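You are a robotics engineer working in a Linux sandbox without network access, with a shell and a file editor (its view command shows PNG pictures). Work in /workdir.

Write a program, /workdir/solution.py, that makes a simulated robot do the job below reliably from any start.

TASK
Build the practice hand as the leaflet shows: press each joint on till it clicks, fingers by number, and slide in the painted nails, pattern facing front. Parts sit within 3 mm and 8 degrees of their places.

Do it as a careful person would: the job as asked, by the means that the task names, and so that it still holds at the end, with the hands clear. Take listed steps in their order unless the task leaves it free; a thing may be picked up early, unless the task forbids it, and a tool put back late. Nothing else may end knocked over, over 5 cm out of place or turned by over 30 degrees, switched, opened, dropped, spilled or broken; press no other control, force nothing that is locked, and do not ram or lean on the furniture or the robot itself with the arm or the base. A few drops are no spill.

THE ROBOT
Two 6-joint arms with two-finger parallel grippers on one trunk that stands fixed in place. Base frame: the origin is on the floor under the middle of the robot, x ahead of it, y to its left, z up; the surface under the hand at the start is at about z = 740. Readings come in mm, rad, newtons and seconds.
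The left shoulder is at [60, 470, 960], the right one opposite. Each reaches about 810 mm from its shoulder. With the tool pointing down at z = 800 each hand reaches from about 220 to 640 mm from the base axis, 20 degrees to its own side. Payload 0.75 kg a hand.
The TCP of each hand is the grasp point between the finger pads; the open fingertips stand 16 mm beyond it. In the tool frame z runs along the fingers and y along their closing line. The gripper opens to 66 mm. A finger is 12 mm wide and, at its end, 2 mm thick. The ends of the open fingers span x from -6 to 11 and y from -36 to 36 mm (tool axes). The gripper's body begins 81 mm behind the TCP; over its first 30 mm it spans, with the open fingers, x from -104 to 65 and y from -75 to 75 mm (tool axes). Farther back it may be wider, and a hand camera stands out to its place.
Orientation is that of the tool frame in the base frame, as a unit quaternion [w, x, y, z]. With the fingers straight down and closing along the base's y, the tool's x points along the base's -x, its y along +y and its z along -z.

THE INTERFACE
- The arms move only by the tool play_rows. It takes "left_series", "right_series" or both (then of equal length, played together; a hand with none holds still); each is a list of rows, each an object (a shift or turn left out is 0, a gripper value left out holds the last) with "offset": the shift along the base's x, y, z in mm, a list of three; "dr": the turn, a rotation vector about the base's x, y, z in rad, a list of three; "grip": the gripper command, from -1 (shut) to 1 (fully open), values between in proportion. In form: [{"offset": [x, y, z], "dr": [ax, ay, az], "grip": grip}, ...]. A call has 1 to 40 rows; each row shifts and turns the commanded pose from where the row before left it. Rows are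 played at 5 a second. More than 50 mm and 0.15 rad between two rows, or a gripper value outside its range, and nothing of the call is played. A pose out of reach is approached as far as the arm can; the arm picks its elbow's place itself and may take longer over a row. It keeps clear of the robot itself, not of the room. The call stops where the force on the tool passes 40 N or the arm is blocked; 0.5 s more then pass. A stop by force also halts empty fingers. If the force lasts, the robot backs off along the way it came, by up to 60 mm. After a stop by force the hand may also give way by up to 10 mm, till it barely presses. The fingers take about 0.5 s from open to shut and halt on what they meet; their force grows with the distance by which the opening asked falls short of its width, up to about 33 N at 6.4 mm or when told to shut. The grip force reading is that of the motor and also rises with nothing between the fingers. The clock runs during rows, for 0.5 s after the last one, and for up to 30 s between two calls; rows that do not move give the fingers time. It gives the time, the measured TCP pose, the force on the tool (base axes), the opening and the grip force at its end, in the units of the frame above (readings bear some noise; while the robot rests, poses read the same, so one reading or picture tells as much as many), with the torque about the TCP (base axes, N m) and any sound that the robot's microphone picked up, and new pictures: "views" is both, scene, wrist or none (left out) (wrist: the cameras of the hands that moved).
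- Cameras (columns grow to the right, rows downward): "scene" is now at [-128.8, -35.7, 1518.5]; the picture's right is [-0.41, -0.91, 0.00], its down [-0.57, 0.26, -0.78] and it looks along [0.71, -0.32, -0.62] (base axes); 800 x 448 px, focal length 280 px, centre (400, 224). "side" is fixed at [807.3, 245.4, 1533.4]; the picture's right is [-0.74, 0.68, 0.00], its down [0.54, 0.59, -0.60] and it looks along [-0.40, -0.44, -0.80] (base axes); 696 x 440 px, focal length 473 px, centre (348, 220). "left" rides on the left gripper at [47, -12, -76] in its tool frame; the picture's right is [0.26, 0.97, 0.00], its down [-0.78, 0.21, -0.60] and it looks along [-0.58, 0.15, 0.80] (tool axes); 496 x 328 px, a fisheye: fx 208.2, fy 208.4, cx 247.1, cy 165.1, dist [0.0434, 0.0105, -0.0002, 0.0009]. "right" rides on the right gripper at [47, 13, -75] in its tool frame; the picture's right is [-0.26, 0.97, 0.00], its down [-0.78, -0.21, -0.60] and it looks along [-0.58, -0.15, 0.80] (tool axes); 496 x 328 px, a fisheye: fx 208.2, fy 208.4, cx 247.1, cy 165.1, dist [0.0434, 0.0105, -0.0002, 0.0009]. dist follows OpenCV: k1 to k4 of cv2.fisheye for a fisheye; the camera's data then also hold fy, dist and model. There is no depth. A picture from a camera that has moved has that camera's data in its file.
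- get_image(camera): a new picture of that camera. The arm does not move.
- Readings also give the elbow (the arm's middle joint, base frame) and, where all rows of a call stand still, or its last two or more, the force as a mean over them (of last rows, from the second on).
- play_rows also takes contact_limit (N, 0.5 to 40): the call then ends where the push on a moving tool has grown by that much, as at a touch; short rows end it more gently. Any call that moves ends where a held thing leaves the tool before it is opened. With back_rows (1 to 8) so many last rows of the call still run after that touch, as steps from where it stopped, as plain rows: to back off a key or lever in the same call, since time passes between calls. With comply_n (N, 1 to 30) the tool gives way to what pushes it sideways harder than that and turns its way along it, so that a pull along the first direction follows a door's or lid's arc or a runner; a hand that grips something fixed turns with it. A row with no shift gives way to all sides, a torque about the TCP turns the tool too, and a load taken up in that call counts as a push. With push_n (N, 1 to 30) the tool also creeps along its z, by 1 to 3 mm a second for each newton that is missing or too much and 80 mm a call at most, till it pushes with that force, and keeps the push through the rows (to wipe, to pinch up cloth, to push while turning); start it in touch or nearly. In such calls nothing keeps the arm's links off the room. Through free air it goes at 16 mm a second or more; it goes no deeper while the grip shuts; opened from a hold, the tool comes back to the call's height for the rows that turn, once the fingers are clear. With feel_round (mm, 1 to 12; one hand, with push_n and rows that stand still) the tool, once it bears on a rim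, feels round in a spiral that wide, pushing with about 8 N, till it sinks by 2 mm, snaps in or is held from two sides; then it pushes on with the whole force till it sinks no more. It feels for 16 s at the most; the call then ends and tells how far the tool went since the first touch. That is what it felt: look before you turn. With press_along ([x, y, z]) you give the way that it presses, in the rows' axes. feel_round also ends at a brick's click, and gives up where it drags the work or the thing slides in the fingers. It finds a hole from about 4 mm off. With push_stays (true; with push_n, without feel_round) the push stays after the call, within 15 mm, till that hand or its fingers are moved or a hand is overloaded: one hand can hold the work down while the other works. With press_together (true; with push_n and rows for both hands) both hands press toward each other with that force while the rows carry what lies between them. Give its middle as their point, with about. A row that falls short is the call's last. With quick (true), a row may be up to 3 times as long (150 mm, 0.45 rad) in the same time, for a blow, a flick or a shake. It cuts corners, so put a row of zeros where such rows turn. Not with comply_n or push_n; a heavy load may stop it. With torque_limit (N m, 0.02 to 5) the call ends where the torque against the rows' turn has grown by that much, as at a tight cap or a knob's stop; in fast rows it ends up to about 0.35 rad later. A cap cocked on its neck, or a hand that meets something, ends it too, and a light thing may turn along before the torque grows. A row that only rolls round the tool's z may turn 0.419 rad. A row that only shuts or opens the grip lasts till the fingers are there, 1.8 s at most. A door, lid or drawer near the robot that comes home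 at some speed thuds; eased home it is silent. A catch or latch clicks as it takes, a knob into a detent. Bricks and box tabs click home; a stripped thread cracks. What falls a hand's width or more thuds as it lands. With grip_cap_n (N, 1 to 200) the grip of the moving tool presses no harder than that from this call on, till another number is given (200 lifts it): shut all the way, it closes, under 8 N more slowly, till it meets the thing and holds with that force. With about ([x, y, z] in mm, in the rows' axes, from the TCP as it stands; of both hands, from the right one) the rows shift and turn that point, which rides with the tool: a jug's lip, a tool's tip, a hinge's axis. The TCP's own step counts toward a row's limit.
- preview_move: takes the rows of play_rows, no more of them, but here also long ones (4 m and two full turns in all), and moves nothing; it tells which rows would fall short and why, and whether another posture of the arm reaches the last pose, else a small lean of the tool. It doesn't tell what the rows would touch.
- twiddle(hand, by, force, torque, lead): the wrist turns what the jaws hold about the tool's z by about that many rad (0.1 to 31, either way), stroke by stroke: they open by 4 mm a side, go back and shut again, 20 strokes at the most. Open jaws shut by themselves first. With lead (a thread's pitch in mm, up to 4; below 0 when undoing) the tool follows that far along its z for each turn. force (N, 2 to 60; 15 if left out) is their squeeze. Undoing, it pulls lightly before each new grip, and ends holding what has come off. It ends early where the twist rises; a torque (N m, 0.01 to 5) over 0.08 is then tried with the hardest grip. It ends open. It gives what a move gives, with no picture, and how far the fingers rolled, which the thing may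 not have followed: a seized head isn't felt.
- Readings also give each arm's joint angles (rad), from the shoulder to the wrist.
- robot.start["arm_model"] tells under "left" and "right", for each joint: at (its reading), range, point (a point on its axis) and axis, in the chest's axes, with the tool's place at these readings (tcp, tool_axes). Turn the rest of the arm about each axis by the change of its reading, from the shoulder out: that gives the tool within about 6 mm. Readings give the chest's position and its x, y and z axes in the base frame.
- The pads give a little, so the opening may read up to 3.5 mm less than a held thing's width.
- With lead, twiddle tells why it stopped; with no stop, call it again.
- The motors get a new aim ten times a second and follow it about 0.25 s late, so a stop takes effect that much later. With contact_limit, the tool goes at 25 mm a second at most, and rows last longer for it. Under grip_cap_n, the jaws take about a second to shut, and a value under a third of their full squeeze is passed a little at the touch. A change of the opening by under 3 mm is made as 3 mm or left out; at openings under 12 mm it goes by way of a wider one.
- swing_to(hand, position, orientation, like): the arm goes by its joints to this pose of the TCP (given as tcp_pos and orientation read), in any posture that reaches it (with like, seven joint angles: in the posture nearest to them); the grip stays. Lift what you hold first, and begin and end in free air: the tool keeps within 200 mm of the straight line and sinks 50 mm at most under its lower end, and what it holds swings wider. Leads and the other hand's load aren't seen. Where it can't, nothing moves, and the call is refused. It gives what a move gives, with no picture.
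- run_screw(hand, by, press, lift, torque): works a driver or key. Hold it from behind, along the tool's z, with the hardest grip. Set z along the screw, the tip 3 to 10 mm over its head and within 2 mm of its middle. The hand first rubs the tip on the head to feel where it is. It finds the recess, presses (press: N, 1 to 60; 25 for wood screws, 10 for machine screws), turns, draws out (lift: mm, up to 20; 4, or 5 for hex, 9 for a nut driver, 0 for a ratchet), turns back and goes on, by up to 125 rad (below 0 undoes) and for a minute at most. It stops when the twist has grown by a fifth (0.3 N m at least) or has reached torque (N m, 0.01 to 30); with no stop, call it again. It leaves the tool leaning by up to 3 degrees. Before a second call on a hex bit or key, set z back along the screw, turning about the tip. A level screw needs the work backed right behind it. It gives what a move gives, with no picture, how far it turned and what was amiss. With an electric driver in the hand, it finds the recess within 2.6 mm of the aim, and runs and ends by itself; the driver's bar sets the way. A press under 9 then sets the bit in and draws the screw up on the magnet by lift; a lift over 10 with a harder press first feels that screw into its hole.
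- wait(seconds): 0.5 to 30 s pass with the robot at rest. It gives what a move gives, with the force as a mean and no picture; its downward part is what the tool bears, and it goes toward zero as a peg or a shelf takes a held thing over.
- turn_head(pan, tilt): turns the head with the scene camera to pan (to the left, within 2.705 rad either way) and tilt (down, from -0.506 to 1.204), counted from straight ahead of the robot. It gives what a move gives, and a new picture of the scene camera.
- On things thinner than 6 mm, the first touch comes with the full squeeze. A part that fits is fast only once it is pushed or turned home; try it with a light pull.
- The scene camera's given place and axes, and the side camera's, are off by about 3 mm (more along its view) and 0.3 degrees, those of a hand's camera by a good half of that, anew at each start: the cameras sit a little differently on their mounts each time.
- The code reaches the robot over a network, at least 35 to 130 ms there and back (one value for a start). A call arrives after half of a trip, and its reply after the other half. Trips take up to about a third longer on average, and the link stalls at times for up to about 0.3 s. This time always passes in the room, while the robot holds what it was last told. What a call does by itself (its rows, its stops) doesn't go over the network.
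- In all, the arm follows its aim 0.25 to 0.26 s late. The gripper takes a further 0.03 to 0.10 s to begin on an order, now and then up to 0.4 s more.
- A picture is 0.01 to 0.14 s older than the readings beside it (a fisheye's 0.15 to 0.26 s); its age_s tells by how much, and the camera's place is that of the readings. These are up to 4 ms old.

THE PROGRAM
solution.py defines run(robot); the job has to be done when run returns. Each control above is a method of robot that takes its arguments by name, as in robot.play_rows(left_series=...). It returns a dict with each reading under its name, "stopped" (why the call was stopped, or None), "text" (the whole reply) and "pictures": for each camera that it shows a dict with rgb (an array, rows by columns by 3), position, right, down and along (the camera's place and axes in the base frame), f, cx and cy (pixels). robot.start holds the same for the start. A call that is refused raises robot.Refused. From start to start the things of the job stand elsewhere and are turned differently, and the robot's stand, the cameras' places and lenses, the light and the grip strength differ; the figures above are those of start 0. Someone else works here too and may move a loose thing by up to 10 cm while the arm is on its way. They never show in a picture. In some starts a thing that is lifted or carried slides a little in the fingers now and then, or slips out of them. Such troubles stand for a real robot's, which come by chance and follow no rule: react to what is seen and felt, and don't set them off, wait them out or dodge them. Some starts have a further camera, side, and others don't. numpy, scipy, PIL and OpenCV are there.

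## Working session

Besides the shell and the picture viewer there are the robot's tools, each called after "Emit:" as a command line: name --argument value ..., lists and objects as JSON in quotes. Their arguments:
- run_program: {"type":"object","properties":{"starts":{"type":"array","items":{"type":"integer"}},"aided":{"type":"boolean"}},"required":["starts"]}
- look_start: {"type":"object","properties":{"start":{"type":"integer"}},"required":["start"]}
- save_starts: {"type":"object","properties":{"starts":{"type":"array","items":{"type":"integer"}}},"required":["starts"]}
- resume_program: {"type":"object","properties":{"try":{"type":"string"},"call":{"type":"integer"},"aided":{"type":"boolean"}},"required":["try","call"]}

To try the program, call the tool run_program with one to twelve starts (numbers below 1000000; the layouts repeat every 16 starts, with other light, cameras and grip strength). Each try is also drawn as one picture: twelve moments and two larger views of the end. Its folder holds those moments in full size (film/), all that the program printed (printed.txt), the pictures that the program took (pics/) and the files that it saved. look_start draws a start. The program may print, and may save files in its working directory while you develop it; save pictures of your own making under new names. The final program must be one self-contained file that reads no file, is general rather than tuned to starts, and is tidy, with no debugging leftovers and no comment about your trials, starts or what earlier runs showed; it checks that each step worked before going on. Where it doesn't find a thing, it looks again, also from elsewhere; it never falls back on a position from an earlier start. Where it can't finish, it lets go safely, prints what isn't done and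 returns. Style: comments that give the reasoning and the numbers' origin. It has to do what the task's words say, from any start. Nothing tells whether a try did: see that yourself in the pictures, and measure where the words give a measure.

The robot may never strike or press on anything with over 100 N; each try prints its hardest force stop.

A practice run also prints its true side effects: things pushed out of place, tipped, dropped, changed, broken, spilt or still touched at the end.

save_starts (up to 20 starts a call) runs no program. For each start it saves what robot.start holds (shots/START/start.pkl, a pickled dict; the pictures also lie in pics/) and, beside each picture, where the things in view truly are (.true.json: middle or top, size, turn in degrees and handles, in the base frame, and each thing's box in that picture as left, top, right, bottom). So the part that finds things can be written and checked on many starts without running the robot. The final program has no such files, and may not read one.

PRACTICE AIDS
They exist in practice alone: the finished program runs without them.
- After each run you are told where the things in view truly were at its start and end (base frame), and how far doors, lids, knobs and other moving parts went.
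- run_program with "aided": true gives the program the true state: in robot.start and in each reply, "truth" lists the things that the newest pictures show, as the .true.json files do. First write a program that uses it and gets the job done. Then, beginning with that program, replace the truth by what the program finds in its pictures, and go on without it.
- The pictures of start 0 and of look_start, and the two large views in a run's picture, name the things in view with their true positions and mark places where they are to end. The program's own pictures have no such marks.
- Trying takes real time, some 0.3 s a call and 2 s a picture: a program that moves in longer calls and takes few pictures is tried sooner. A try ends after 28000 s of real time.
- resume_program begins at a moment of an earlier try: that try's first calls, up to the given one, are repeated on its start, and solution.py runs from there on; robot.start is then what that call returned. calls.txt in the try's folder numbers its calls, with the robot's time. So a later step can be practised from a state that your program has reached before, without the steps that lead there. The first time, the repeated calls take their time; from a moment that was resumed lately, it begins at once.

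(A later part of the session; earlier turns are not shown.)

```bash
cd /workdir; cat src/j_*.py src/k_*.py; cat dev/rig.py
```

```text
# ---------------------------------------------------------------- taking and putting down

LOOKING_HEIGHT = 35.


class Joint:
    """A part's place in the hand: its seat on an earlier part, and how high over it it starts to slide on."""

    def __init__(self, kind, number, onto, seat, entry, final=True):
        self.kind, self.number, self.onto, self.seat, self.entry = kind, number, onto, seat, entry
        self.final = final    # rather than a place to stand a nail in meanwhile
        self.name = kind + (' %d' % number if number else '')
        self.snaps = kind not in ('cuff', 'nail')
        self.part = None    # once it is on

    def base(self):
        return self.onto.part if isinstance(self.onto, Joint) else self.onto

    def world(self):
        return (self.base() or self.onto).world() @ self.seat

    def takes(self, part):
        return part.kind == self.kind and part.number in (0, self.number)


class Hands(Scout):
    """What the hands do with one part."""

    def holder(self, part):
        return next((arm for arm in self.arms if part.parent is arm.tool), None)

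    def look_for(self, part, arm):
        """Makes sure that nothing near the hand has been moved; fits the part, if one is given, to the picture."""
        view, count = self.look(arm), len(self.parts)
        self.check_loose(self.sight(view, arm.casts))
        if part in self.parts and not self.locate_resting([view], part):
            self.lose(part)
        if len(self.parts) < count:
            raise Trouble('the %s is not where it was' % self.missing[-1].name)

    def pick(self, part, plan):
        for _ in range(3):
            cost, arm, grasp = plan.first_grasp()
            if not np.isfinite(cost):
                raise Trouble('no grasp reaches the %s' % part.name)
            planned = part.world() @ grasp['pose'][0]
            note(part.name, part.middle(), arm.hand, cost, describe(planned), grasp['pose'][0][:3, 3], 'makeshift' * int(grasp['makeshift'][0] > 0))    # DEV
            part.shunned.append(grasp['pose'][0])    # should it fail, the next try is another
            self.travel(arm, planned, LOOKING_HEIGHT)
            if arm.at((0, 0, 0))[Z] > planned[Z, 3] + LOOKING_HEIGHT + 25:
                self.look_for(None, arm)
                arm.glide(shift(z=LOOKING_HEIGHT + 10) @ planned, opening=grasp['opening'][0])
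            self.look_for(part, arm)
            goal = part.world() @ grasp['pose'][0]
            before, now = (holding_cost(arm, pose[None] @ inv(grasp['pose']), grasp, plan.relief)[0, 0] for pose in (planned, goal))
            if now < before + 2.5 and norm(step_between(planned, goal)[3:]) < 0.5:
                break
            note('replan', before, now, step_between(planned, goal))    # DEV
            part.shunned.pop()
        else:
            raise Trouble('the %s looks different from every side' % part.name)
        if now < 1:
            arm.glide(shift(z=14) @ goal, opening=grasp['opening'][0])
            arm.lower((0, 0, 0), goal[:3, 3], 1.5, (0.45, 0.6, 1))
        else:    # little room: the jaws come down in small steps
            arm.glide(shift(z=LOOKING_HEIGHT - 5) @ goal, opening=grasp['opening'][0])
            self.look_for(part, arm)
            goal = part.world() @ grasp['pose'][0]
            arm.lower((0, 0, 0), goal[:3, 3], 1.5)
        arm.grip(0)
        note('gripped', arm.width, step_between(goal, arm.tool.pose), arm.force)    # DEV
        if not grips(arm, part, grasp):
            arm.grip(grasp['opening'][0])
            if part.kind != 'nail':
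                self.lose(part)
            raise Trouble('the jaws missed the %s' % part.name)
        part.attach(arm.tool)
        part.grasp = grasp
        # The jaws bring the part to their middle and set it square to their pads.
        off = untwist(part.pose @ grasp['pose'][0]) * [1, 0, 1, 0, 1, 0]
        part.pose = part.home = twist(off) @ inv(grasp['pose'][0])
        arm.glide(shift(z=22) @ arm.tool.pose)
        self.locate_load([self.look(arm)], part, True)
        note('in hand', untwist(part.pose @ part.grasp['pose'][0]))    # DEV
        part.revise_grasp()

    def put_down(self, part, arm, place):
        self.travel(arm, place @ inv(part.pose), 20)
        self.locate_load([self.look(arm)], part)
        goal = place @ inv(part.pose)
        arm.glide(shift(z=12) @ goal)
        arm.lower((0, 0, 0), goal[:3, 3] - UP, 5, (0.6, 1))
        note('put', step_between(place, part.world()), arm.force, 'at', apply(place, (0, 0, part.trunk / 2)), describe(goal), 'lying' * int(abs(place[2, 2]) < .7))    # DEV
        self.release(part, arm, place)

    def release(self, part, arm, pose, onto=None):
        part.parent, part.pose, part.home, part.shunned = onto, pose, pose if onto else None, []
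        arm.grip(arm.width + JAW_ROOM + 3)
        arm.glide(shift(z=25) @ arm.tool.pose)



# ---------------------------------------------------------------- fitting a part

PUSHES = (6, 12, 18, 24, 29, 33, 37, 41, 48)    # N; the robot itself stops where its reading passes 40 N
# The tips look alike, but each has its catch at the height of its own finger: a shorter finger holds
# it up early, and on a longer one it never clicks. On its own, a push of 4 N stops it this high over its seat.
TIP_CATCH = 6.
PLAY = spread(0.3, (1, 1, 3.5))    # of a part on its peg


class Fitting:
    """Puts the part that an arm holds onto its joint, while the other hand watches."""

    def __init__(self, hands, part, arm, joint):
        self.hands, self.part, self.arm, self.joint = hands, part, arm, joint
        # The height over the seat down to which nothing can touch.
        self.free = joint.entry
        if part.kind == 'tip':
            self.free = max(self.free, max(FINGER_LENGTH.values()) - FINGER_LENGTH[joint.number] + TIP_CATCH + 2)

    def foot(self):
        """The part's foot in the axes of the tool."""
        return self.part.pose[:3, 3]

    def place(self):
        """The part's foot in the axes of its seat."""
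        return apply(inv(self.joint.world()), self.arm.at(self.foot()))

    def over(self, height):
        """The part's pose so high over its seat; a nail keeps in front of its bed till it has passed the tip's crown."""
        return self.joint.world() @ shift(0, -1.5 * (self.part.kind == 'nail' and height > self.joint.entry + 4), height)

    def miss(self, height):
        return step_between(self.part.world(), self.over(height))

    def pads(self):
        """The point of the part's axis that lies between the pads, in the axes of the tool."""
        return apply(self.part.pose, (0, 0, apply(inv(self.part.pose), (PAD_MIDDLE, 0, 8))[Z]))

    def look(self, doubt=False):
        """Fits the held part and all that is built to the pictures of both hands."""
        hands, part, arm, watcher = self.hands, self.part, self.arm, self.hands.other(self.arm)
        views = [hands.look(watcher, 2), hands.view(arm)]
        free = {arm.tool: spread(1, 0.3), watcher.tool: spread(0.7, 0.25), hands.stand: hands.stand_may_slide(0.5),
                **dict.fromkeys(hands.assembly()[1:], PLAY)}
        before = arm.tool.pose    # DEV
        Fit(views, hands.landmarks(), free, (6, 4, 3))
        if not hands.locate_load(views, part, doubt):
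            raise Trouble('the %s is not in the jaws as it was' % part.name)
        fit = Fit(views, hands.landmarks() + [part], {**free, part: part.in_jaws(part.pose)}, (3, 2))
        arm.believe()
        part.revise_grasp()
        hands.seen(arm, views, fit, before)    # DEV

    def hover(self, doubt):
        """Holds the part upright and turned the right way, well clear of the joint."""
        height = self.free + 16
        for attempt in range(4):
            if attempt or not doubt:
                self.arm.glide(self.over(height) @ inv(self.part.pose))
            self.look(doubt and not attempt)
            miss = self.miss(height)
            note('miss', miss)    # DEV
            if norm(miss[:3]) > 15 or norm(miss[3:]) > rad(25):
                raise Trouble('the %s lies askew in the jaws' % self.part.name)
            if norm(miss[:3]) < 6 and norm(miss[3:]) < rad(2 + attempt / 2):
                break

    def sink(self, height, step):
        """Lets the part down the joint's axis, mending its sideways miss; tells if it got so low.

        It gives up once the aim has gained 9 mm on the tool, which is a push of 4 to 5 N.
        """
        owed = 0
        while self.place()[Z] > height + 1 and owed < 9:
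            was = self.place()[Z]
            if not owed and was > self.joint.entry:
                self.arm.brace()
            down = np.clip(was - height, 2, step)
            self.arm.nudge(self.over(was - down)[:3, 3] - self.arm.at(self.foot()), self.foot())
            owed = max(0, owed + down - (was - self.place()[Z]))
            note('to', was - down, self.place(), self.arm.force, 'owed', owed)    # DEV
        return owed < 9

    def engage(self):
        """Brings the part down till it has begun to slide on; tells if it did, rather than being another finger's tip."""
        part, arm, entry = self.part, self.arm, self.joint.entry
        self.hands.travel(arm, self.over(self.free + 16) @ inv(part.pose))
        self.hands.look(arm, 2)
        arm.glide(self.over(self.free + 16) @ inv(part.pose))
        self.hands.watch(arm, self.over(entry + 6)[:3, 3])
        for attempt in range(5):
            self.hover(not attempt)
            arm.lower(self.foot(), self.over(self.free + 5.5)[:3, 3], 1.2)
            arm.brace()
            if self.sink(entry + 5.5, 3):
                self.look()
                miss = self.miss(entry + 5.5)
                note('check', miss)    # DEV
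                if norm(miss[:2]) > 3.5 or norm(miss[3:]) > rad(4.5):
                    continue
                # The chamfers draw it in from 2 mm off; the rest is mended on the way.
                if self.sink(entry + 1.5, 2) and self.sink(entry - 2.5, 2):
                    return True
            self.look()
            aside, height = norm(self.place()[:2]), self.place()[Z]
            note('held up', self.place(), self.miss(height))    # DEV
            arm.ease(self.pads())
            if part.kind == 'tip' and (height > entry + 3 or attempt and aside < 1.5):
                length = FINGER_LENGTH[self.joint.number] + height - TIP_CATCH
                part.made_for = min(FINGER_LENGTH, key=lambda n: abs(FINGER_LENGTH[n] - length))
                arm.glide(shift(z=15) @ arm.tool.pose)
                return False
        raise Trouble('the %s does not line up' % part.name)

    def push(self, forces):
        """Pushes harder and harder till the part clicks or, if it has no catch, is down; then once more to seat it."""
        arm, snaps = self.arm, self.joint.snaps
        # The push has to point into the stand's foot, or the stand tips over its rim.
        middle = self.hands.stand.world()[:3, 3]
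        outward = (arm.at(self.pads()) - middle) * [1, 1, 0]
        way = unit(middle + outward * min(1, 28 / (norm(outward) + 1e-9)) - arm.at(self.pads())) if snaps else -UP
        start = arm.at(self.foot())
        try:
            for force in forces:
                strayed = (arm.at(self.foot()) - start) * [1, 1, 0]
                if arm.clicked or not snaps and self.place()[Z] < 2 or norm(strayed) > 8:
                    break
                arm.bear(self.pads(), force * way - snaps * strayed)    # 1 N a mm against tipping and sliding
                note('bear', force, self.place(), arm.force, self.miss(0)[3:] * 57.3)    # DEV
            for _ in range(3):
                was = self.place()[Z]
                if was > 1 or not snaps:
                    arm.bear(self.pads(), (14 if snaps else 3) * way)
                    note('seat', self.place(), arm.force)    # DEV
                if was - self.place()[Z] < 1:
                    break
            arm.ease(self.pads())
        except Stopped:
            pass    # at its force limit the robot backs off by itself

    def press(self):
        """Slides the part the rest of the way and presses it home; tells if it is on."""
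        snaps, nail = self.joint.snaps, self.part.kind == 'nail'
        self.sink(0, 4 if nail else 7)
        self.push(PUSHES if snaps else (3, 5, 7) if nail else (3, 6, 6, 9, 9))
        if not self.arm.clicked and (snaps or self.place()[Z] > 3):
            # Once more, set straight; one swift push gets a little further before the robot stops it.
            self.look()
            note('again', self.miss(0))    # DEV
            self.arm.glide(self.over(max(self.place()[Z], 1) + 1) @ inv(self.part.pose))
            self.push((12, 24, 52) if snaps else (3, 5, 7, 9))
            self.look()
        return self.arm.clicked or self.place()[Z] < 3

    def carry_out(self):
        """Tells if the part is on, rather than being another finger's tip."""
        part, joint = self.part, self.joint
        self.arm.clicked = False
        part.grasp['pressing'] += 1.5    # should this fail time and again, another grasp comes out cheaper
        if not self.engage():
            part.refused.append(joint.number)
            note('REFUSED', part.made_for)    # DEV
            return False
        if not self.press():
            raise Trouble('the %s did not go home' % part.name)
        note('on', joint.name, untwist(inv(joint.world()) @ part.world()), 'click' * self.arm.clicked, 'meanwhile' * (not joint.final))    # DEV
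        if joint.final:
            joint.part = part
            self.hands.release(part, self.arm, joint.seat, joint.base())
        else:
            self.hands.release(part, self.arm, joint.world())
        self.hands.look(self.hands.other(self.arm), 3)
        return True


# ---------------------------------------------------------------- the job

# Places on the bare table between the robot and the board where a part may be put down, best first.
SPOTS = [(x, y) for y in (-60, -160, 40, -260, 140, -360) for x in (390, 345)]


class Job(Hands):
    def __init__(self, robot):
        super().__init__(robot)
        # The leaflet's steps in their order. Seats and entries are measured on the parts.
        cuff = Joint('cuff', 0, self.stand, shift(z=18), 42)
        palm = Joint('palm', 0, self.stand, shift(z=40), 20)
        fingers = {n: Joint('finger', n, palm, shift(*PALM_SEAT[n]), PEG_HEIGHT) for n in COLOUR}
        # The tips go on from the lowest to the highest, so that none is in the jaws' way.
        rising = sorted(COLOUR, key=lambda n: PALM_SEAT[n][Z] + FINGER_LENGTH[n])
        tips = {n: Joint('tip', n, fingers[n], shift(z=FINGER_LENGTH[n]), PEG_HEIGHT) for n in rising}
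        # Only the right hand reaches the rack, and the farther pockets are at the end of its reach.
        # So a nail may change hands in a nearer one, and the nearest is filled last.
        nails = [Joint('nail', n, tips[n], POCKET, 10) for n in (1, 2, 4, 3, 5)]
        self.joints = [cuff, palm, *fingers.values(), *tips.values(), *nails]
        self.stations = [Joint('nail', n, tips[n], POCKET, 10, False) for n in COLOUR] + [
            Joint('nail', 0, self.board, shift(*slot) @ turn(Z, half), 10, False) for slot in RACK_SLOTS for half in (0, np.pi)]

    def plan(self, part, joint, due=True):
        relief = self.relief([part])
        if part.kind == 'nail':
            taken = [joint.world()] + [other.world() for other in self.parts if other.kind == 'nail' and other is not part]
            rests = np.array([station.world() for station in self.stations if station.base() and all(
                norm((station.world() - pose)[:3, 3]) > 12 for pose in taken)])
        else:
            spots = shift(*np.transpose(SPOTS), TABLE)
            spots = spots[relief.gaps(spots, UP[None], [40])[0] > 0][:6]
            rests = np.reshape([spot @ turn(Z, yaw) @ rest for spot in spots for yaw in rad(AROUND)
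                                for rest in part.rests()[:3 if part.round else 1]], (-1, 4, 4))
            rests = rests[relief.gaps(rests, part.cloud(8), [15])[0] > -2]
        return Plan(self.arms, part, joint.world(), rests, relief, due)

    def joint_for(self, part):
        """Where a part belongs; for a tip that hasn't been felt yet, the last finger."""
        joints = [joint for joint in self.joints if joint.takes(part) and not joint.part]
        return next((joint for joint in joints if joint.number == part.made_for), joints[-1])

    def likeliest(self, joint):
        """The loose part for a joint; the tips' holders are in the order of the fingers."""
        def doubts(part):
            off = norm((apply(self.board.pose, HOLDERS[5:]) - part.middle())[:, :2], axis=1)
            number = part.made_for or (off.argmin() + 1) * (off.min() < 4)
            return (part.refused.count(joint.number), number not in (0, joint.number), number != joint.number,
                    off[joint.number - 1])

        return min(filter(joint.takes, self.loose()), key=doubts, default=None)

    def carry(self, part, joint, due=True):
        """Takes a part to its joint, by way of the table if it needs another grasp; unless it is due, only so far."""
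        for _ in range(5):
            plan = self.plan(part, joint, due)
            if not self.holder(part):
                self.pick(part, plan)
            arm = self.holder(part)
            place = plan.destination(arm, part.grasp)
            if place is None:
                raise Trouble('there is no place for the %s' % part.name)
            if place is plan.seat:
                if Fitting(self, part, arm, joint).carry_out():
                    return
                return self.carry(part, self.joint_for(part), False)
            if part.kind == 'nail':
                Fitting(self, part, arm, min(self.stations, key=lambda station: norm(station.world() - place))).carry_out()
            else:
                self.put_down(part, arm, place)
            if not due:
                return

    def free(self, part):
        """Moves aside the neighbour that keeps the jaws from a part, if there is one."""
        cost = tightness(self.arms, part, self.relief([part]))
        for other in sorted(self.loose(), key=lambda other: norm(other.middle() - part.middle())):
            if cost > 4 and other is not part and other.kind != 'nail' and norm(other.middle() - part.middle()) < 130:
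                eased = tightness(self.arms, part, self.relief([part, other]))
                if eased + tightness(self.arms, other, self.relief([other])) < cost - 2:
                    note('blocker', other.name, cost, eased)    # DEV
                    return self.carry(other, self.joint_for(other), False)

    def fetch_early(self):
        """Puts in front the parts that the hand would have grown over by the time they are due."""
        for part in self.loose():
            if part.round and norm((part.middle() - self.stand.world()[:3, 3])[:2]) < 170 and not part.fetched:
                earlier = self.joints[:self.joints.index(self.joint_for(part))]
                built = [Frame(joint.world(), None, shapes_of(joint.kind, joint.number)) for joint in earlier]
                gone = [other for other in self.loose() if any(joint.takes(other) for joint in earlier)]
                later = tightness(self.arms, part, self.relief([part] + gone, further=built))
                if later > 2.5 and tightness(self.arms, part, self.relief([part] + gone)) < later - 1:
                    note('early', part.name, later)    # DEV
                    self.free(part)
                    self.carry(part, self.joint_for(part), False)
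                    part.fetched = True

    def advance(self, joint):
        """One try at putting on the next part."""
        held = [part for part in self.parts if self.holder(part)]
        for part in held:
            due = joint.takes(part) and part.made_for in (0, joint.number)
            self.carry(part, joint if due else self.joint_for(part), due)
        if held:
            return
        if any(part.last_seen is not None for part in self.missing) or not any(map(joint.takes, self.loose())):
            self.search()
        if joint.kind in ('cuff', 'finger'):
            self.fetch_early()
        part = self.likeliest(joint)
        if not part:
            raise Trouble('the %s was not found' % joint.name)
        self.free(part)
        self.carry(part, joint)

    def recover(self):
        """After trouble: whatever has left the jaws is missing, and the arms find out anew where they are."""
        for arm in self.arms:
            part = self.held(arm)
            arm.grip(0) if part else arm.play(STILL)
            if part and not grips(arm, part, part.grasp):
                self.lose(part)

    def build(self):
        for joint in self.joints:
            for _ in range(12):
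                if joint.part:
                    break
                self.checkpoint(joint)    # DEV
                try:
                    self.advance(joint)
                except Trouble as trouble:
                    print('%s: %s' % (joint.name, trouble))
                    note('TROUBLE', str(trouble))    # DEV
                    self.recover()
            if not joint.part:
                raise Trouble('the %s could not be put on' % joint.name)

    def finish(self):
        for arm in self.arms:
            self.park(arm)
        undone = [joint.name for joint in self.joints if not joint.part]
        print('Not done: ' + ', '.join(undone) if undone else 'The hand is built.')


def run(robot):
    job = Job(robot)
    try:
        job.survey()
        job.build()
    except Trouble as trouble:
        print('Giving up:', trouble)
    job.finish()
from dbg import *
import sol,traceback
KIND={'cuff':'cuff','palm':'palm','fingertip':'tip','finger':'finger','thumb':'finger','nail':'nail'}
def fmt(t):
    if isinstance(t,str): return t
    return str(np.round(np.array(t,float)*([1,1,1,57.3,57.3,57.3] if np.size(t)==6 else 1),1))
def log(*things):
    with open('notes.txt','a') as f: f.write('[%d] '%R[0].n+' '.join(fmt(t) for t in things if not (isinstance(t,str) and not t))+'\n')
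R=[None];sol.note=log
class Quiet(Spy):
    def __getattr__(s,k):
        if k.startswith('__'): raise AttributeError(k)
        def f(**kw):
            r=getattr(s._r,k)(**kw);s.n+=1
            ex=[l[:170] for l in r['text'].split('\n') if l and not l.startswith(('left_','right_','time_s','chest','head','left joints','right joints','truth','stops so far','pictures','taken'))]
            if ex or r.get('stopped'): log('TEXT',str(ex),str(r.get('stopped'))[:40])
            if r.get('truth'): s.truth=r['truth']
            with open('calls.pkl','ab') as g: pickle.dump((s.n,k,kw,{a:b for a,b in r.items() if a not in('pictures','text')}),g)
            return r
        return f
def bname(s,b): return getattr(b,'name','board' if b is s.board else 'stand' if b is s.stand else 'jaw%d'%(1 if b.solids[0].middle[1]>0 else -1))
class Rig(Job):
    def view(s,arm):
        v=super().view(arm);v.file='pics/%03d_%s.png'%(s.robot.n,arm.hand);return v
    def trace(s,tag,V,fitted):
        with open('trace.pkl','ab') as f:
            pickle.dump((s.robot.n,tag,[(getattr(v,'file',None),v.frame.world(),[(bname(s,b),b.world(),b in fitted) for b in v.bodies]) for v in V]),f)
    def seen(s,arm,view,fit,before):
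        V=view if isinstance(view,list) else [view];s.trace('look',V,fit.bodies)
        log('   look',arm.hand[0],' '.join('%s %d/%d'%(bname(s,b).replace(' ','')[:7],h,t) for b,h,t in zip(fit.bodies,fit.hits,fit.tried) if t>5),step_between(before,arm.tool.pose),'stand',untwist(s.stand.pose)[[0,1,5]]*[1,1,57.3])
    def located(s,views,part,fits,fit,before):
        s.trace('locate',views,[part])
        log('   locate',part.name,'%d/%d'%(fit.hits.sum(),fit.tried.sum()),'' if fit.share()>=FOUND else 'FAILED',untwist(inv(before)@part.pose),str([int(f[0]) for f in fits]) if fits[1:] else '')
    def checkpoint(s,joint):
        r=s.robot;s.call=r.n;log('=====',joint.name,'t=%d'%s.arms[0].reply['time_s'])
        bodies=s.parts+s.missing;G=[p.grasps for p in bodies];f=s.floor
        for a in s.arms+[s]: a.robot=None
        for p in bodies: p.grasps=None;p.clouds={}
        s.floor=None;s.board.clouds={};s.stand.clouds={}
        pickle.dump(s,open('s%04d.pkl'%r.n,'wb'));s.floor=f
        for a in s.arms+[s]: a.robot=r
        for p,g in zip(bodies,G): p.grasps=g
def told(s,spot,J): log('   spot',spot,', '.join('%s %d %.2f'%(p.name,m,sh) for m,sh,M,p in J[:3]))
Search.told=told
def load_state(path):
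    s=pickle.load(open('/workdir/runs/'+path,'rb'))
    for p in s.parts+s.missing:
        q=Part(p.kind,p.number);p.grasps,p.shapes,p.solids,p.length=q.grasps,q.shapes,q.solids,q.length
        for k,v in vars(q).items(): vars(p).setdefault(k,v)
        if vars(p).pop('fixed',False): p.home=p.pose
    for a in s.arms:
        for f in [a.tool,a.camera]+a.jaws+[s.board,s.stand]: vars(f).setdefault('home',None)
    s.lay_floor();return s
def resume(robot,path):
    robot=R[0]=Quiet(robot);s=load_state(path);robot.n=s.call
    for a in s.arms+[s]: a.robot=robot
    for a in s.arms: a.take(robot.start)
    return s
def go(robot,path=None,until=None,most=4):
    t=time.time()
    if path: job=resume(robot,path)
    else: R[0]=Quiet(robot);job=Rig(R[0])
    class Done(Exception): pass
    cp=Rig.checkpoint;count={}
    def checkpoint(s,j):
        cp(s,j);count[j.name]=count.get(j.name,0)+1
        if j.name==until or count[j.name]>most: raise Done
    Rig.checkpoint=checkpoint
    try:
        if not path: job.survey()
        job.build();job.finish()
    except Done: print('stopped early')
    except Exception: print(traceback.format_exc()[-900:])
    print('calls',R[0].n,'real %d s'%(time.time()-t),'cpu %d'%time.process_time())
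```

```bash
cd /workdir; cat dev/t48.py; echo ------; cat dev/t47.py; echo -----; cat dev/dbg.py; echo ----; cat dev/tr.py; cat dev/n.sh; ls runs | tail -12; du -sh runs; df -h . | tail -1
```

```text
from t47 import *
def load(kinds=('rest',),names=('finger','tip')):
    out=[]
    for run in RUNS:
        for e,name,M,y,kind,w in cases(run):
            if kind in kinds and name.split()[0] in names:
                try: V,(b,)=views(run,e)
                except Exception as ex: continue
                b.pose=stepped(M,np.r_[0,0,0,0,0,rad(wrap(y-yaw(M)))]);out.append((run,e[0],V,b,b.pose,y))
    return out
if __name__=='__main__':
  for run,n,V,b,M,y in load():
    line='%s %d %-8s view %4d:'%(run[-2:],n,b.name,np.degrees(np.arctan2(*(inv(M)@V[0].frame.world())[[0,1],3]*[1,-1])))
    for deg in (5,15,30):
        line+=' |'
        for off in (-22,-11,0,11,22):
            b.pose=M@turn(Z,rad(off));f=Fit(V,[b],{b:leeway(b.pose,2,deg,.4)},(6,4,3,2),0)
            line+=' %+3d'%round(wrap(yaw(b.pose)-y))+('/%d'%f.merit() if deg==15 else '')
    print(line)
------
"""yaw of upright round parts: estimate against truth"""
from off import *
def cases(run):
    T={n:r for n,k,kw,r in stream(run+'/calls.pkl')};out={}
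    for e in stream(run+'/trace.pkl'):
        if e[1]!='locate': continue
        name,M=[(n,M) for n,M,f in e[2][0][2] if f][0]
        if name.split()[0] not in('finger','tip') or M[2,2]<0.9: continue
        C=[t for t in T[e[0]].get('truth') or [] if t['name'].split()[-1] in(('fingertip',) if name=='tip' else('finger','thumb')) and t['tilt']<20]
        if not C: continue
        t=min(C,key=lambda t:norm(t['centre']-apply(M,(0,0,t['size'][2]/2))))
        if norm(t['centre']-apply(M,(0,0,t['size'][2]/2)))>12: continue
        w=T[e[0]][('left' if 'left' in e[2][-1][0] else 'right')+'_gripper_width']
        kind='joint' if len(e[2])>1 else 'held' if w<21 else 'rest'
        out[e[0]]=(e,name,M,t['yaw'],kind,w)
    return list(out.values())
def yaw(M): return np.degrees(np.arctan2(M[1,0]-M[0,1],M[0,0]+M[1,1]))
wrap=lambda a:(a+180)%360-180
RUNS=['039_start17','039_start20','044_start20','045_start23','045_start24']
if __name__=='__main__':
    for run in sys.argv[1:] or RUNS:
        line='';last=None
        for e,name,M,y,kind,w in cases(run):
            if kind=='rest' and last!='rest': print(line);line='%s %d %s:'%(run[-2:],e[0],name)
            line+=' %s%+d'%(kind[0],round(wrap(yaw(M)-y)))+('(%.1f)'%w if kind=='held' else '');last=kind
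        print(line)
-----
import sys,pickle,time,json,os,glob
sys.path.insert(0,'/workdir/dev');sys.path.insert(0,'/workdir/tools')
from sol import *
import sol
from mont import mont
np.set_printoptions(precision=2,suppress=True,linewidth=220)
class Spy:
    def __init__(s,robot): s._r=robot;s.start=robot.start;s.Refused=robot.Refused;s.n=0;s.log=[];s.truth=None;s.t=0
    def __getattr__(s,k):
        if k.startswith('__'): raise AttributeError(k)
        def f(**kw):
            t=time.time();r=getattr(s._r,k)(**kw);s.n+=1;s.t+=time.time()-t
            ex=[l for l in r['text'].split('\n') if l and not l.startswith(('left_','right_','time_s','chest','head','left joints','right joints','truth','stops so far'))]
            ex=[l[:110] for l in ex if not l.startswith('pictures')]
            if ex or r.get('stopped'): print(f'   [{s.n}] TEXT',ex)
            if r.get('truth'): s.truth=r['truth']
            s.log.append((s.n,k,kw,{a:b for a,b in r.items() if a!='pictures'}));return r
        return f
def draw(view,bodies,scale=2,box=None,gap=3.):
    im=cv2.resize((255*(view.image[:,:,::-1]/255)**.8).astype(np.uint8),None,fx=scale,fy=scale,interpolation=cv2.INTER_CUBIC)
    S=view.outline(bodies,gap) if bodies else None
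    if S:
        off,w=view.find_edges(S,2)
        for u,o,ww in zip(S['pixel'],off,w):
            col=(0,255,0) if abs(o)<.6 and ww>0 else (0,0,255) if ww>0 else (255,100,0)
            cv2.circle(im,tuple(np.round(((u+.5)*scale-.5)*4).astype(int)),3 if scale<4 else 5,col,-1,cv2.LINE_AA,2)
    if box is not None:
        p=int(200*scale);im=np.pad(im,((p,p),(p,p),(0,0)));b=[int(x*scale)+p for x in box];im=im[b[1]:b[3],b[0]:b[2]]
    return np.ascontiguousarray(im[::-1,::-1]) if view.fisheye is not None else im
def truth_of(start):
    th={}
    for f in glob.glob(f'/workdir/shots/{start%16}/pics/*.true.json'):
        for t in json.load(open(f))['things']: th[(t['name'],tuple(t['centre']))]=t
    return list(th.values())
def pic_file(path):
    p=json.load(open(path[:-4]+'.json'));p={k:(np.array(v) if isinstance(v,list) else v) for k,v in p.items()};p['rgb']=cv2.imread(path)[:,:,::-1].copy();return p
----
"""true state per call: tr.py run a b name[,name] [hand]"""
from off import *
run,a,b,names=sys.argv[1],int(sys.argv[2]),int(sys.argv[3]),sys.argv[4].split(',');last=None
for n,k,kw,r in stream(run+'/calls.pkl'):
    h=next((h for h in SIDE if h+'_series' in kw),None)
    if a<=n<=b and h and r.get('truth') and h==(sys.argv[5:] or [h])[0]:
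        p=np.array(r[h+'_tcp_pos']);out=[]
        for name in names:
            T=[t for t in r['truth'] if t['name'].endswith(name)]
            if T: t=min(T,key=lambda t:norm(t['centre']-p));out.append('%s %d,%d,%d y%d t%d'%(name,*t['centre'],t['yaw'],t['tilt']))
        if out!=last: print(n,h[0],'%.1f,%.1f,%.1f'%tuple(p),'w%.1f'%r[h+'_gripper_width'],' | '.join(out))
        last=out
#!/bin/bash
# n.sh run from to [all]
awk -v a=$2 -v b=$3 -F'[][]' '$2>=a && $2<=b' /workdir/runs/$1/notes.txt | { if [ -z "$4" ]; then grep -v "^\[[0-9]*\]    \(look\|spot\|locate\)" ; else cat; fi; } | sed 's/  */ /g; s/\[ /[/g; s/ \]/]/g' | cut -c1-190
038_start3
038_start4
039_start17
039_start20
040_start20
041_start17
041_start20
042_start17
043_start20
044_start20
045_start23
045_start24
1.7G	runs
/dev/vda        252G  3.5G   78G   5% /
```

```bash
cd /workdir; dev/n.sh 045_start24 50 200 | cut -c1-200
```

```text
[50] put [0.2 -1. 2.2 -0.8 -0.3 0.3] [-5.2 6.1 1.] at [390. 40. 750.8] az-24 t0
[52] cuff [390. 40. 750.8] right 0.8 az89 t45 [3.2 -0. 21.1]
[61] gripped 40.3 [-0.1 1. 0.5 -0. 0.1 0.6] [-4.4 -3.5 3.2]
[63] in hand [1. 0.1 -1.1 -0.1 0.1 0.2]
[66] watch az-29 t60 185.0
[69] miss [3. -2.2 1.3 0.1 0.5 -0.1]
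[75] check [1.6 0.3 -0.2 -0.1 1.5 -0.3]
[76] to 45.7 [0.1 0.1 46.6] [-9.2 -5. 1.4] owed 0.9
[77] to 44.6 [-0.3 1. 46.5] [1.2 -0.4 0.1] owed 2.7
[78] to 44.5 [0.5 0.2 44.4] [6.1 2.6 -0.7] owed 2.7
[79] to 42.4 [-0.7 0.2 43.3] [2.3 2.8 0.4] owed 0.8
[80] to 41.3 [0.2 -0.2 40.] [1.1 0. 3.] owed 0.0
[81] to 33.0 [0.2 0. 39.8] [-13. -10. 9.] owed 6.8
[82] to 32.8 [-0.3 0.5 39.5] [-16.5 -12.4 13.4] owed 13.5
[83] bear 3.0 [-0.3 0.3 39.5] [-4.9 -3.3 9.5] [-0.6 1.2 -0.1]
[84] bear 6.0 [-0.2 0.3 39.5] [3.9 -0.1 10.7] [-0.5 1.3 -0.1]
[85] bear 6.0 [-0.1 0.3 39.4] [3.3 0.8 9.3] [-0.7 1.4 0.]
[86] bear 9.0 [0.8 -0.3 38.8] [-3.7 -3.4 11.5] [-0.6 1.1 -0.1]
[87] bear 9.0 [2. -1.6 29.4] [3.4 2.9 3.6] [0.1 1. 0.]
[88] seat [1.8 -1.5 23.8] [2.9 2.4 0.7]
[89] seat [1.9 -1.5 23.4] [-0.6 0.3 3.3]
[92] again [0.4 1. -22.8 0.1 1.5 -1.1]
[94] bear 3.0 [0.8 -0.3 20.4] [-0.4 -0.6 2.4] [0.1 0. -0.2]
[95] bear 5.0 [0.8 -0.4 16.6] [-5. -1.1 1.9] [0.3 -0.2 -0.4]
[96] bear 7.0 [1.2 -0.4 12.] [4.7 3.3 2.2] [0.2 0.1 -0.1]
[97] bear 9.0 [1.1 -0.6 8.3] [4. 3.1 5.2] [0.3 -0.1 0.]
[98] seat [0.9 -0.4 7.4] [-1.6 -0.9 2.]
[101] TROUBLE the cuff did not go home
[103] ===== cuff t=229
[107] watch az-29 t60 185.0
[110] miss [-1.3 -0.6 -5.3 -0. -0.7 2.2]
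[113] miss [1.4 -1.1 -3.6 -0.3 0.3 -0.2]
[120] check [2.3 0.5 2.5 -0.3 1.4 -1.1]
[121] to 43.0 [0.3 0.6 42.2] [-8.3 -5.6 0.1] owed 0.0
[122] to 40.2 [-0.4 1.1 41.8] [5.6 2.7 -1.3] owed 1.6
[123] to 39.8 [-0.4 0.8 41.6] [4.4 2.4 -0.3] owed 3.4
[124] to 39.6 [-0. -0. 39.8] [5.6 2.9 3.3] owed 3.7
[125] to 32.8 [-0.2 0.2 39.9] [-2.5 -4.2 10.9] owed 7.1
[126] to 32.9 [-0.3 0.3 39.8] [-3.4 -5.3 15.] owed 13.9
[127] bear 3.0 [0.7 -0.3 39.1] [-7.2 -3.4 6.1] [-0.7 1.2 -1.8]
[128] bear 6.0 [0.8 -0.3 39.] [2.8 -0.5 7.4] [-0.9 1.1 -1.4]
[129] bear 6.0 [1.9 -1.6 33.4] [-4.5 -0.8 2.7] [-0.4 0.5 -1.6]
[130] bear 9.0 [1.8 -1.6 26.7] [2.7 4.2 2.9] [-0.5 1.1 -1.4]
[131] bear 9.0 [1.9 -1.5 21.1] [2. 3.6 4.3] [-0.4 0.9 -1.2]
[132] seat [2. -1.6 19.6] [-2.3 0.1 1.6]
[133] seat [1.9 -1.6 18.2] [-3.1 -0.6 3.3]
[134] seat [2. -1.6 16.6] [-2.1 -0.4 1.9]
[137] again [0.3 0.6 -16.9 0. 0.9 -2.4]
[139] bear 3.0 [0.3 -0. 14.] [1.2 0.7 1.9] [-0.1 0.2 -0.1]
[140] bear 5.0 [0.6 -0.2 12.5] [0.7 0.4 2.5] [-0.1 -0.1 0.]
[141] bear 7.0 [0.4 -0.3 11.] [2.5 2.5 4.2] [-0.2 -0. 0.1]
[142] bear 9.0 [0.6 -0.4 8.8] [2. 2.6 4.4] [-0.2 0. -0.]
[143] seat [0.6 -0.4 8.3] [1. 0.7 1.2]
[146] TROUBLE the cuff did not go home
[148] ===== cuff t=299
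[152] watch az-29 t72 160.0
[155] miss [0. -0.4 -6.9 -0.1 -0.4 2.4]
[158] miss [-0.3 1.5 -1.9 -0.2 0.2 -0.3]
[164] to 46.8 [-0.5 0.3 47.3] [5.8 2.8 -1.6] owed 0.5
[166] check [0.1 -0.1 0.4 -0. 0.1 0.6]
[167] to 45.1 [-0.5 -0.7 44.8] [0.9 1.4 1.3] owed 0.0
[168] to 42.8 [0.4 0.5 41.4] [-8.2 -4.1 2.3] owed 0.0
[169] to 39.4 [0. 0. 40.4] [8.1 3.8 -0.4] owed 1.0
[170] to 33.4 [-0.2 0.4 40.5] [0. -3. 11.4] owed 7.1
[171] to 33.5 [-0.5 0.5 40.3] [-4. -5.1 13.4] owed 13.9
[172] bear 3.0 [-0.2 0. 40.] [-7.3 -5.3 7.1] [-0.8 0.6 0.3]
[173] bear 6.0 [-0.2 0.1 39.9] [0.5 -1.1 11.3] [-0.8 0.5 0.4]
[174] bear 6.0 [-0.3 0.3 40.] [2.5 -0.4 10.9] [-0.8 0.5 0.4]
[175] bear 9.0 [-0.1 0.2 39.9] [-0.4 -2.1 12.9] [-0.9 0.7 0.3]
[176] bear 9.0 [-0. 0.1 39.8] [-2.5 -2.9 13.1] [-0.8 0.6 0.3]
[177] seat [0. -0. 39.7] [2.1 -0.8 7.8]
[180] again [0.8 1.5 -38.1 1.5 0.4 1.]
[182] bear 3.0 [0.8 -0.9 35.8] [-1.5 -1.6 3.6] [0. -0.2 -0.]
[183] bear 5.0 [0.9 -1. 29.4] [0.4 -0.2 2.6] [0.2 -0.1 0.1]
[184] bear 7.0 [1.4 -1.3 20.] [4.1 2.6 2.] [0.2 0.1 0.1]
[185] bear 9.0 [1.4 -1.1 10.3] [-3.4 0. 3.7] [0.1 -0.3 0.4]
[186] seat [1.4 -0.9 6.2] [-3.2 -0.5 1.8]
[187] seat [1.1 -1.1 3.4] [-2.9 -1.5 2.6]
[188] seat [1.4 -1.1 0.8] [-5.4 -4.1 3.2]
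[191] on cuff [-0.7 0.4 1.1 0.4 0.3 2.3]
[194] ===== palm t=371
[194] palm [583.6 122.3 790.1] left 3.2 az-89 t45 [-0.4 0. 73.3]
```

```bash
cd /workdir; for r in 045_start23 039_start17 039_start20 038_start3 038_start4; do echo == $r; a=$(grep -n "===== cuff" runs/$r/notes.txt | head -1 | cut -d: -f1); b=$(grep -n "===== palm" runs/$r/notes.txt | head -1 | cut -d: -f1); sed -n "${a},${b:-200}p" runs/$r/notes.txt | grep -E "check|\] to |bear|seat|again|held up|\] on |TROUBLE" | sed 's/  */ /g; s/\[ /[/g; s/ \]/]/g' | cut -c1-110 | head -24; done; python dev/tr.py 045_start24 72 92 cuff,stand right
```

```text
== 045_start23
[76] check [-0.9 -0.4 -0.2 -0.1 1.6 -1.1]
[77] to 45.7 [0.2 -0.2 45.5] [4.8 3.2 -0.4] owed 0.0
[78] to 43.5 [0.7 0.6 43.5] [4.2 2.9 -0.7] owed 0.0
[79] to 41.5 [0.6 -1.1 40.] [3.9 0.5 0.6] owed 0.0
[80] to 33.0 [-0. 0. 35.] [-7.4 -3.5 1.8] owed 2.0
[81] to 28.0 [0.1 0. 27.8] [-7.2 -4.6 1.7] owed 1.7
[82] to 20.8 [0.2 0.2 21.8] [1.4 0.2 2.3] owed 2.7
[83] to 14.8 [0. -0. 14.5] [0. -0.2 0.9] owed 2.5
[84] to 7.5 [-0.1 -0.2 7.3] [-8.2 -5.5 1.4] owed 2.3
[85] to 0.3 [-0.2 0.4 0.] [-7.3 -4.2 1.9] owed 2.0
[86] seat [-0.3 0.4 -0.] [2.9 0.6 3.8]
[87] on cuff [-0.2 0.3 -0. 1.8 0.5 0.9]
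== 039_start17
[84] check [-0.1 0.5 -0.1 -0.5 1. 0.5]
[85] to 45.5 [0.7 1.1 46.7] [-0.1 0.7 -0.2]
[86] to 43.5 [0.4 -0.1 42.6] [2.8 2.1 0.3]
[87] to 40.0 [-1.1 -0.4 40.7] [0.2 -2.3 3.2]
[88] to 30.7 [0.2 0.9 39.] [-13.7 -8.6 9.2]
[89] to 29.0 [-0.2 1.5 38.9] [-4.1 -8.4 16.4]
[90] bear 3.0 [1.3 -0.7 34.3] [-2.5 -1.5 0.8] [0.3 -0.9 -1.3]
[92] to 24.7 [0.4 -0. 25.2] [0.8 -0.5 1.7]
[93] to 15.2 [0.7 0.3 15.6] [-7.5 -6.4 2.2]
[94] to 5.6 [0.4 0.2 3.6] [-7.2 -6.9 3.3]
[95] to 0.0 [0.2 0.3 3.4] [-5.3 -6.9 4.]
[96] bear 3.0 [-0. 0.6 0.2] [-1.5 -1. 5.7] [0.9 -1. -1.6]
[98] bear 3.0 [-0.2 0.6 0.1] [-4.5 -4.9 8.5] [0.9 -0.9 -1.7]
[99] on cuff [-0.1 0.4 0.2 0.8 0.9 -1.7]
== 039_start20
[82] check [-0.9 0.5 1.6 -0.2 0.4 -1.7]
[83] to 45.5 [-0.9 -0.4 45.9] [7.9 4.2 -1.6]
[84] to 43.5 [1.1 -0.6 42.2] [4.8 3.5 -1.6]
[85] to 40.0 [0.3 -0.3 38.8] [6.6 2.6 -0.8]
[86] to 28.8 [-0.3 -0.1 30.] [1.6 0.9 2.8]
[87] to 20.0 [-0.3 0.3 21.1] [-10.5 -4.3 1.1]
[88] to 11.1 [0.2 -0.3 8.2] [9.2 5.4 -0.4]
[89] to 0.0 [0.2 -0.2 5.6] [-8.3 -3.8 1.1]
[90] to 0.0 [-0.5 -0.1 0.5] [5.2 2.2 2.3]
[91] bear 3.0 [-0. -0.3 0.5] [-4.1 -2.2 3.1] [0.7 -0.8 1.9]
[92] on cuff [0.3 -0.6 1. 0.5 0.4 1.7]
== 038_start3
[94] check [0.2 -1.6 0.2 -0.1 0.1 0.2]
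[101] check [-0.1 -0.4 0. -0.7 1.3 0.9]
[102] to 45.5 [-1.3 0.3 46.3] [2. 1. 1.4]
[103] to 43.5 [-0.9 -0.8 43.3] [1.4 0.3 1.7]
[104] to 40.0 [1.2 -0.5 38.5] [0.8 1.2 1.6]
[105] to 28.5 [0.5 0.3 28.7] [-9. -6.7 2.6]
[106] to 18.7 [0.7 0.1 20.3] [0.5 0.1 2.2]
[107] to 10.3 [0.5 -0.1 9.2] [-9. -7.5 1.2]
[108] to 0.0 [0.6 0.2 1.] [-10.3 -9. 5.]
[109] bear 3.0 [0.4 0.5 1.3] [5. 2.3 7.8] [1.8 -1.8 -0.7]
[110] on cuff [1.2 -0. 1.3 1.8 1.5 -0.3]
== 038_start4
[79] check [-0.7 -0.2 -3.3 -1. 1.1 -1.3]
[80] to 45.5 [0.3 1.8 47.1] [4. 0.9 1.1]
[81] to 43.5 [0.7 -0.7 42.2] [4.9 2. -1.]
[82] to 40.0 [0.1 -0.3 39.5] [-7.1 -5.1 1.2]
[83] to 29.5 [-0.7 1. 39.5] [-3. -5.1 10.8]
[84] bear 3.0 [-0.1 0.6 38.8] [-1.2 -2. 8.6] [1.4 -0.9 0.3]
[85] bear 6.0 [1.2 -0.7 32.3] [1.2 1.1 3.4] [0.6 -0.5 0.4]
[87] to 18.8 [0.9 -0.2 20.4] [4.2 1.6 1.3]
[88] to 10.4 [0.5 -0.3 12.4] [-7.9 -4.7 1.8]
[89] to 2.4 [0.2 -0.4 2.1] [-6.1 -4.8 3.1]
[90] bear 3.0 [0.2 0.2 0.9] [-1.1 -0.9 5.4] [1. -1.6 0.1]
[91] on cuff [0.5 -0.3 1.1 1.2 1. -0.1]
72 r 546.9,-50.3,838.4 w40.3 cuff 544,-47,826 y-90 t1
73 r 546.1,-49.9,836.2 w40.3 cuff 543,-46,824 y-90 t1
76 r 547.6,-49.7,834.9 w40.3 cuff 545,-46,823 y-90 t1
78 r 547.7,-50.0,832.7 w40.3 cuff 545,-46,821 y-90 t1
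79 r 547.6,-48.9,831.5 w40.3 cuff 545,-45,820 y-90 t1
80 r 547.1,-49.9,828.3 w40.3 cuff 544,-46,816 y-90 t1
82 r 548.1,-49.6,827.8 w40.3 cuff 545,-46,816 y-90 t1
83 r 547.9,-49.4,827.8 w40.3 cuff 545,-46,816 y-90 t0
85 r 547.8,-49.6,827.7 w40.3 cuff 545,-46,816 y-91 t0
86 r 547.3,-50.5,827.1 w40.3 cuff 544,-47,816 y-90 t0
87 r 545.9,-51.5,817.7 w40.3 cuff 543,-48,806 y-90 t1
88 r 545.8,-51.5,812.2 w40.3 cuff 543,-48,800 y-91 t1
89 r 545.8,-51.6,811.8 w40.3 cuff 543,-48,800 y-90 t1
90 r 545.9,-51.6,811.5 w40.3 cuff 543,-48,800 y-91 t1
```

```bash
cd /workdir; dev/n.sh 045_start24 64 76 all; python dev/off.py 045_start24 75 -s 3 -z 110; python dev/tr.py 045_start24 160 192 cuff,stand right | head -12; cat dev/off.py
```

```text
[65] look r board 40/40 stand 78/114 [0.1 -0.4 0. 0.2 -0.3 0.2] stand [-1.8 -0.1 -0.]
[66] watch az-29 t60 185.0
[68] look l board 85/102 stand 51/105 [-0.7 0.5 0.4 0.2 -0.3 -0.1] stand [-1.2 -0.6 -0.]
[69] locate cuff 119/153 [0.3 -0.1 0.1 0.4 -0.1 -0.2]
[69] look r board 127/143 stand 127/223 cuff 119/152 [-0.8 -0.5 -0.1 0. -0.3 -0.] stand [-1.2 -0.3 -0.]
[69] miss [3. -2.2 1.3 0.1 0.5 -0.1]
[74] look l board 83/102 stand 59/99 [-0.2 0.1 -0.2 -0. -0. 0.1] stand [-1.4 -0.3 -0.]
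[75] locate cuff 122/151 [0.2 -0.1 0.1 -0.2 -0.1 -0.]
[75] look r board 120/140 stand 134/214 cuff 122/151 [-0.5 -0.1 -0.1 0. -0.2 0.1] stand [-1.4 -0.4 -0.]
[75] check [1.6 0.3 -0.2 -0.1 1.5 -0.3]
[76] to 45.7 [0.1 0.1 46.6] [-9.2 -5. 1.4] owed 0.9
160 r 545.5,-51.1,840.7 w40.3 cuff 542,-47,829 y-90 t1
161 r 546.2,-50.6,838.9 w40.3 cuff 543,-47,827 y-90 t0
162 r 546.8,-51.7,836.5 w40.3 cuff 543,-48,825 y-90 t0
163 r 547.4,-51.4,836.6 w40.3 cuff 544,-47,825 y-90 t0
164 r 546.7,-50.5,835.1 w40.3 cuff 543,-47,823 y-90 t0
167 r 545.6,-50.3,832.7 w40.3 cuff 542,-46,821 y-90 t1
168 r 546.9,-51.1,829.3 w40.3 cuff 544,-47,818 y-90 t0
169 r 546.5,-50.7,828.3 w40.3 cuff 543,-47,817 y-90 t0
170 r 546.9,-51.0,828.4 w40.3 cuff 543,-47,817 y-90 t1
171 r 546.9,-50.8,828.2 w40.3 cuff 544,-46,817 y-90 t1
172 r 546.4,-50.7,827.9 w40.3 cuff 543,-46,816 y-90 t1
174 r 546.7,-50.6,827.9 w40.3 cuff 543,-47,816 y-90 t1
"""offline access to a run's traces"""
from rig import *
class N: n=0
import collections;CASTS=collections.defaultdict(list)
R[0]=N;sol.note=lambda *a:print(*[fmt(t) for t in a]);Search.told=lambda s,spot,J:print('   spot',spot,', '.join('%s %d %.2f'%(p.name,m,sh) for m,sh,M,p in J[:3]))
def stream(path):
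    out=[]
    with open('/workdir/runs/'+path,'rb') as f:
        while True:
            try: out.append(pickle.load(f))
            except EOFError: return out
def body(name,M):
    if name[:3]=='jaw': b=Frame(M,None,jaw_shapes(int(name[3:])))
    elif name in('board','stand'): b=Frame(M,None,{'board':board_shapes,'stand':stand_shapes}[name]())
    else:
        k=name.split();b=Part(k[0],int(k[1]) if k[1:] else 0);b.pose=M
    b.name=name;return b
def views(run,entry):
    B=[body(n,M) for n,M,f in entry[2][0][2]];fitted=[b for b,(n,M,f) in zip(B,entry[2][0][2]) if f]
    V=[]
    for file,cam,_ in entry[2]:
        v=View(pic_file('/workdir/runs/%s/%s'%(run,picname(run,file))),Frame(cam),B);v.file=file;V.append(v)
    return V,fitted
@functools.lru_cache(None)
def picmap(run):
    C=[n for n,k,kw,r in stream(run+'/calls.pkl') if kw.get('views') or k in('turn_head','get_image')]
    F=sorted((f for f in os.listdir('/workdir/runs/%s/pics'%run) if f.endswith('.png') and f[:4]!='000_'),key=lambda f:int(f.split('_')[0]))
    return dict(zip(C[::-1],F[::-1])) if len(C)<=len(F) else dict(zip(C,F))
def picname(run,file): return 'pics/'+picmap(run)[int(file.split('/')[1].split('_')[0])]
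def sights(run,a,b):
    S=[]
    for e in stream(run+'/trace.pkl'):
        if a<=e[0]<=b and e[1]=='look' and len(e[2])==1:
            (v,),_=views(run,e);S.append(Sight(v,v.bodies[:2],v.bodies[-4:],CASTS[v.file[-6:]]));S[-1].file=v.file
    return S
def show(run,calls,out='/workdir/v/a.png',tag=None,scale=2,cols=2,zoom=None,name=None):
    I=[]
    for e in stream(run+'/trace.pkl'):
        if e[0] in calls and tag in(None,e[1]):
            V,F=views(run,e)
            for v in V:
                if zoom:
                    near=lambda b:norm(b.pose[:3,3]-v.bodies[-4+2*('left' in V[-1].file)*0].pose[:3,3]);C=[b for b in v.bodies if b.name==name] or F[-1:];b=max(C,key=lambda b:b.pose[2,3]);u=v.pixels(apply(b.pose,[(0,0,8)]))[0];im=draw(v,F,scale,(u[0]-zoom,u[1]-zoom,u[0]+zoom,u[1]+zoom),2.)
                else: im=draw(v,F,scale)
                cv2.putText(im,'%d %s'%(e[0],e[1]),(2,12),0,.45,(0,255,255),1);I.append(im)
    mont(I,out,cols)
if __name__=='__main__':
    import argparse
    p=argparse.ArgumentParser();p.add_argument('run');p.add_argument('calls',type=int,nargs='+');p.add_argument('-t');p.add_argument('-n');p.add_argument('-s',type=float,default=1.5);p.add_argument('-c',type=int,default=2);p.add_argument('-z',type=int)
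    a=p.parse_args();show(a.run,a.calls,tag=a.t,scale=a.s,cols=a.c,zoom=a.z,name=a.n)
```

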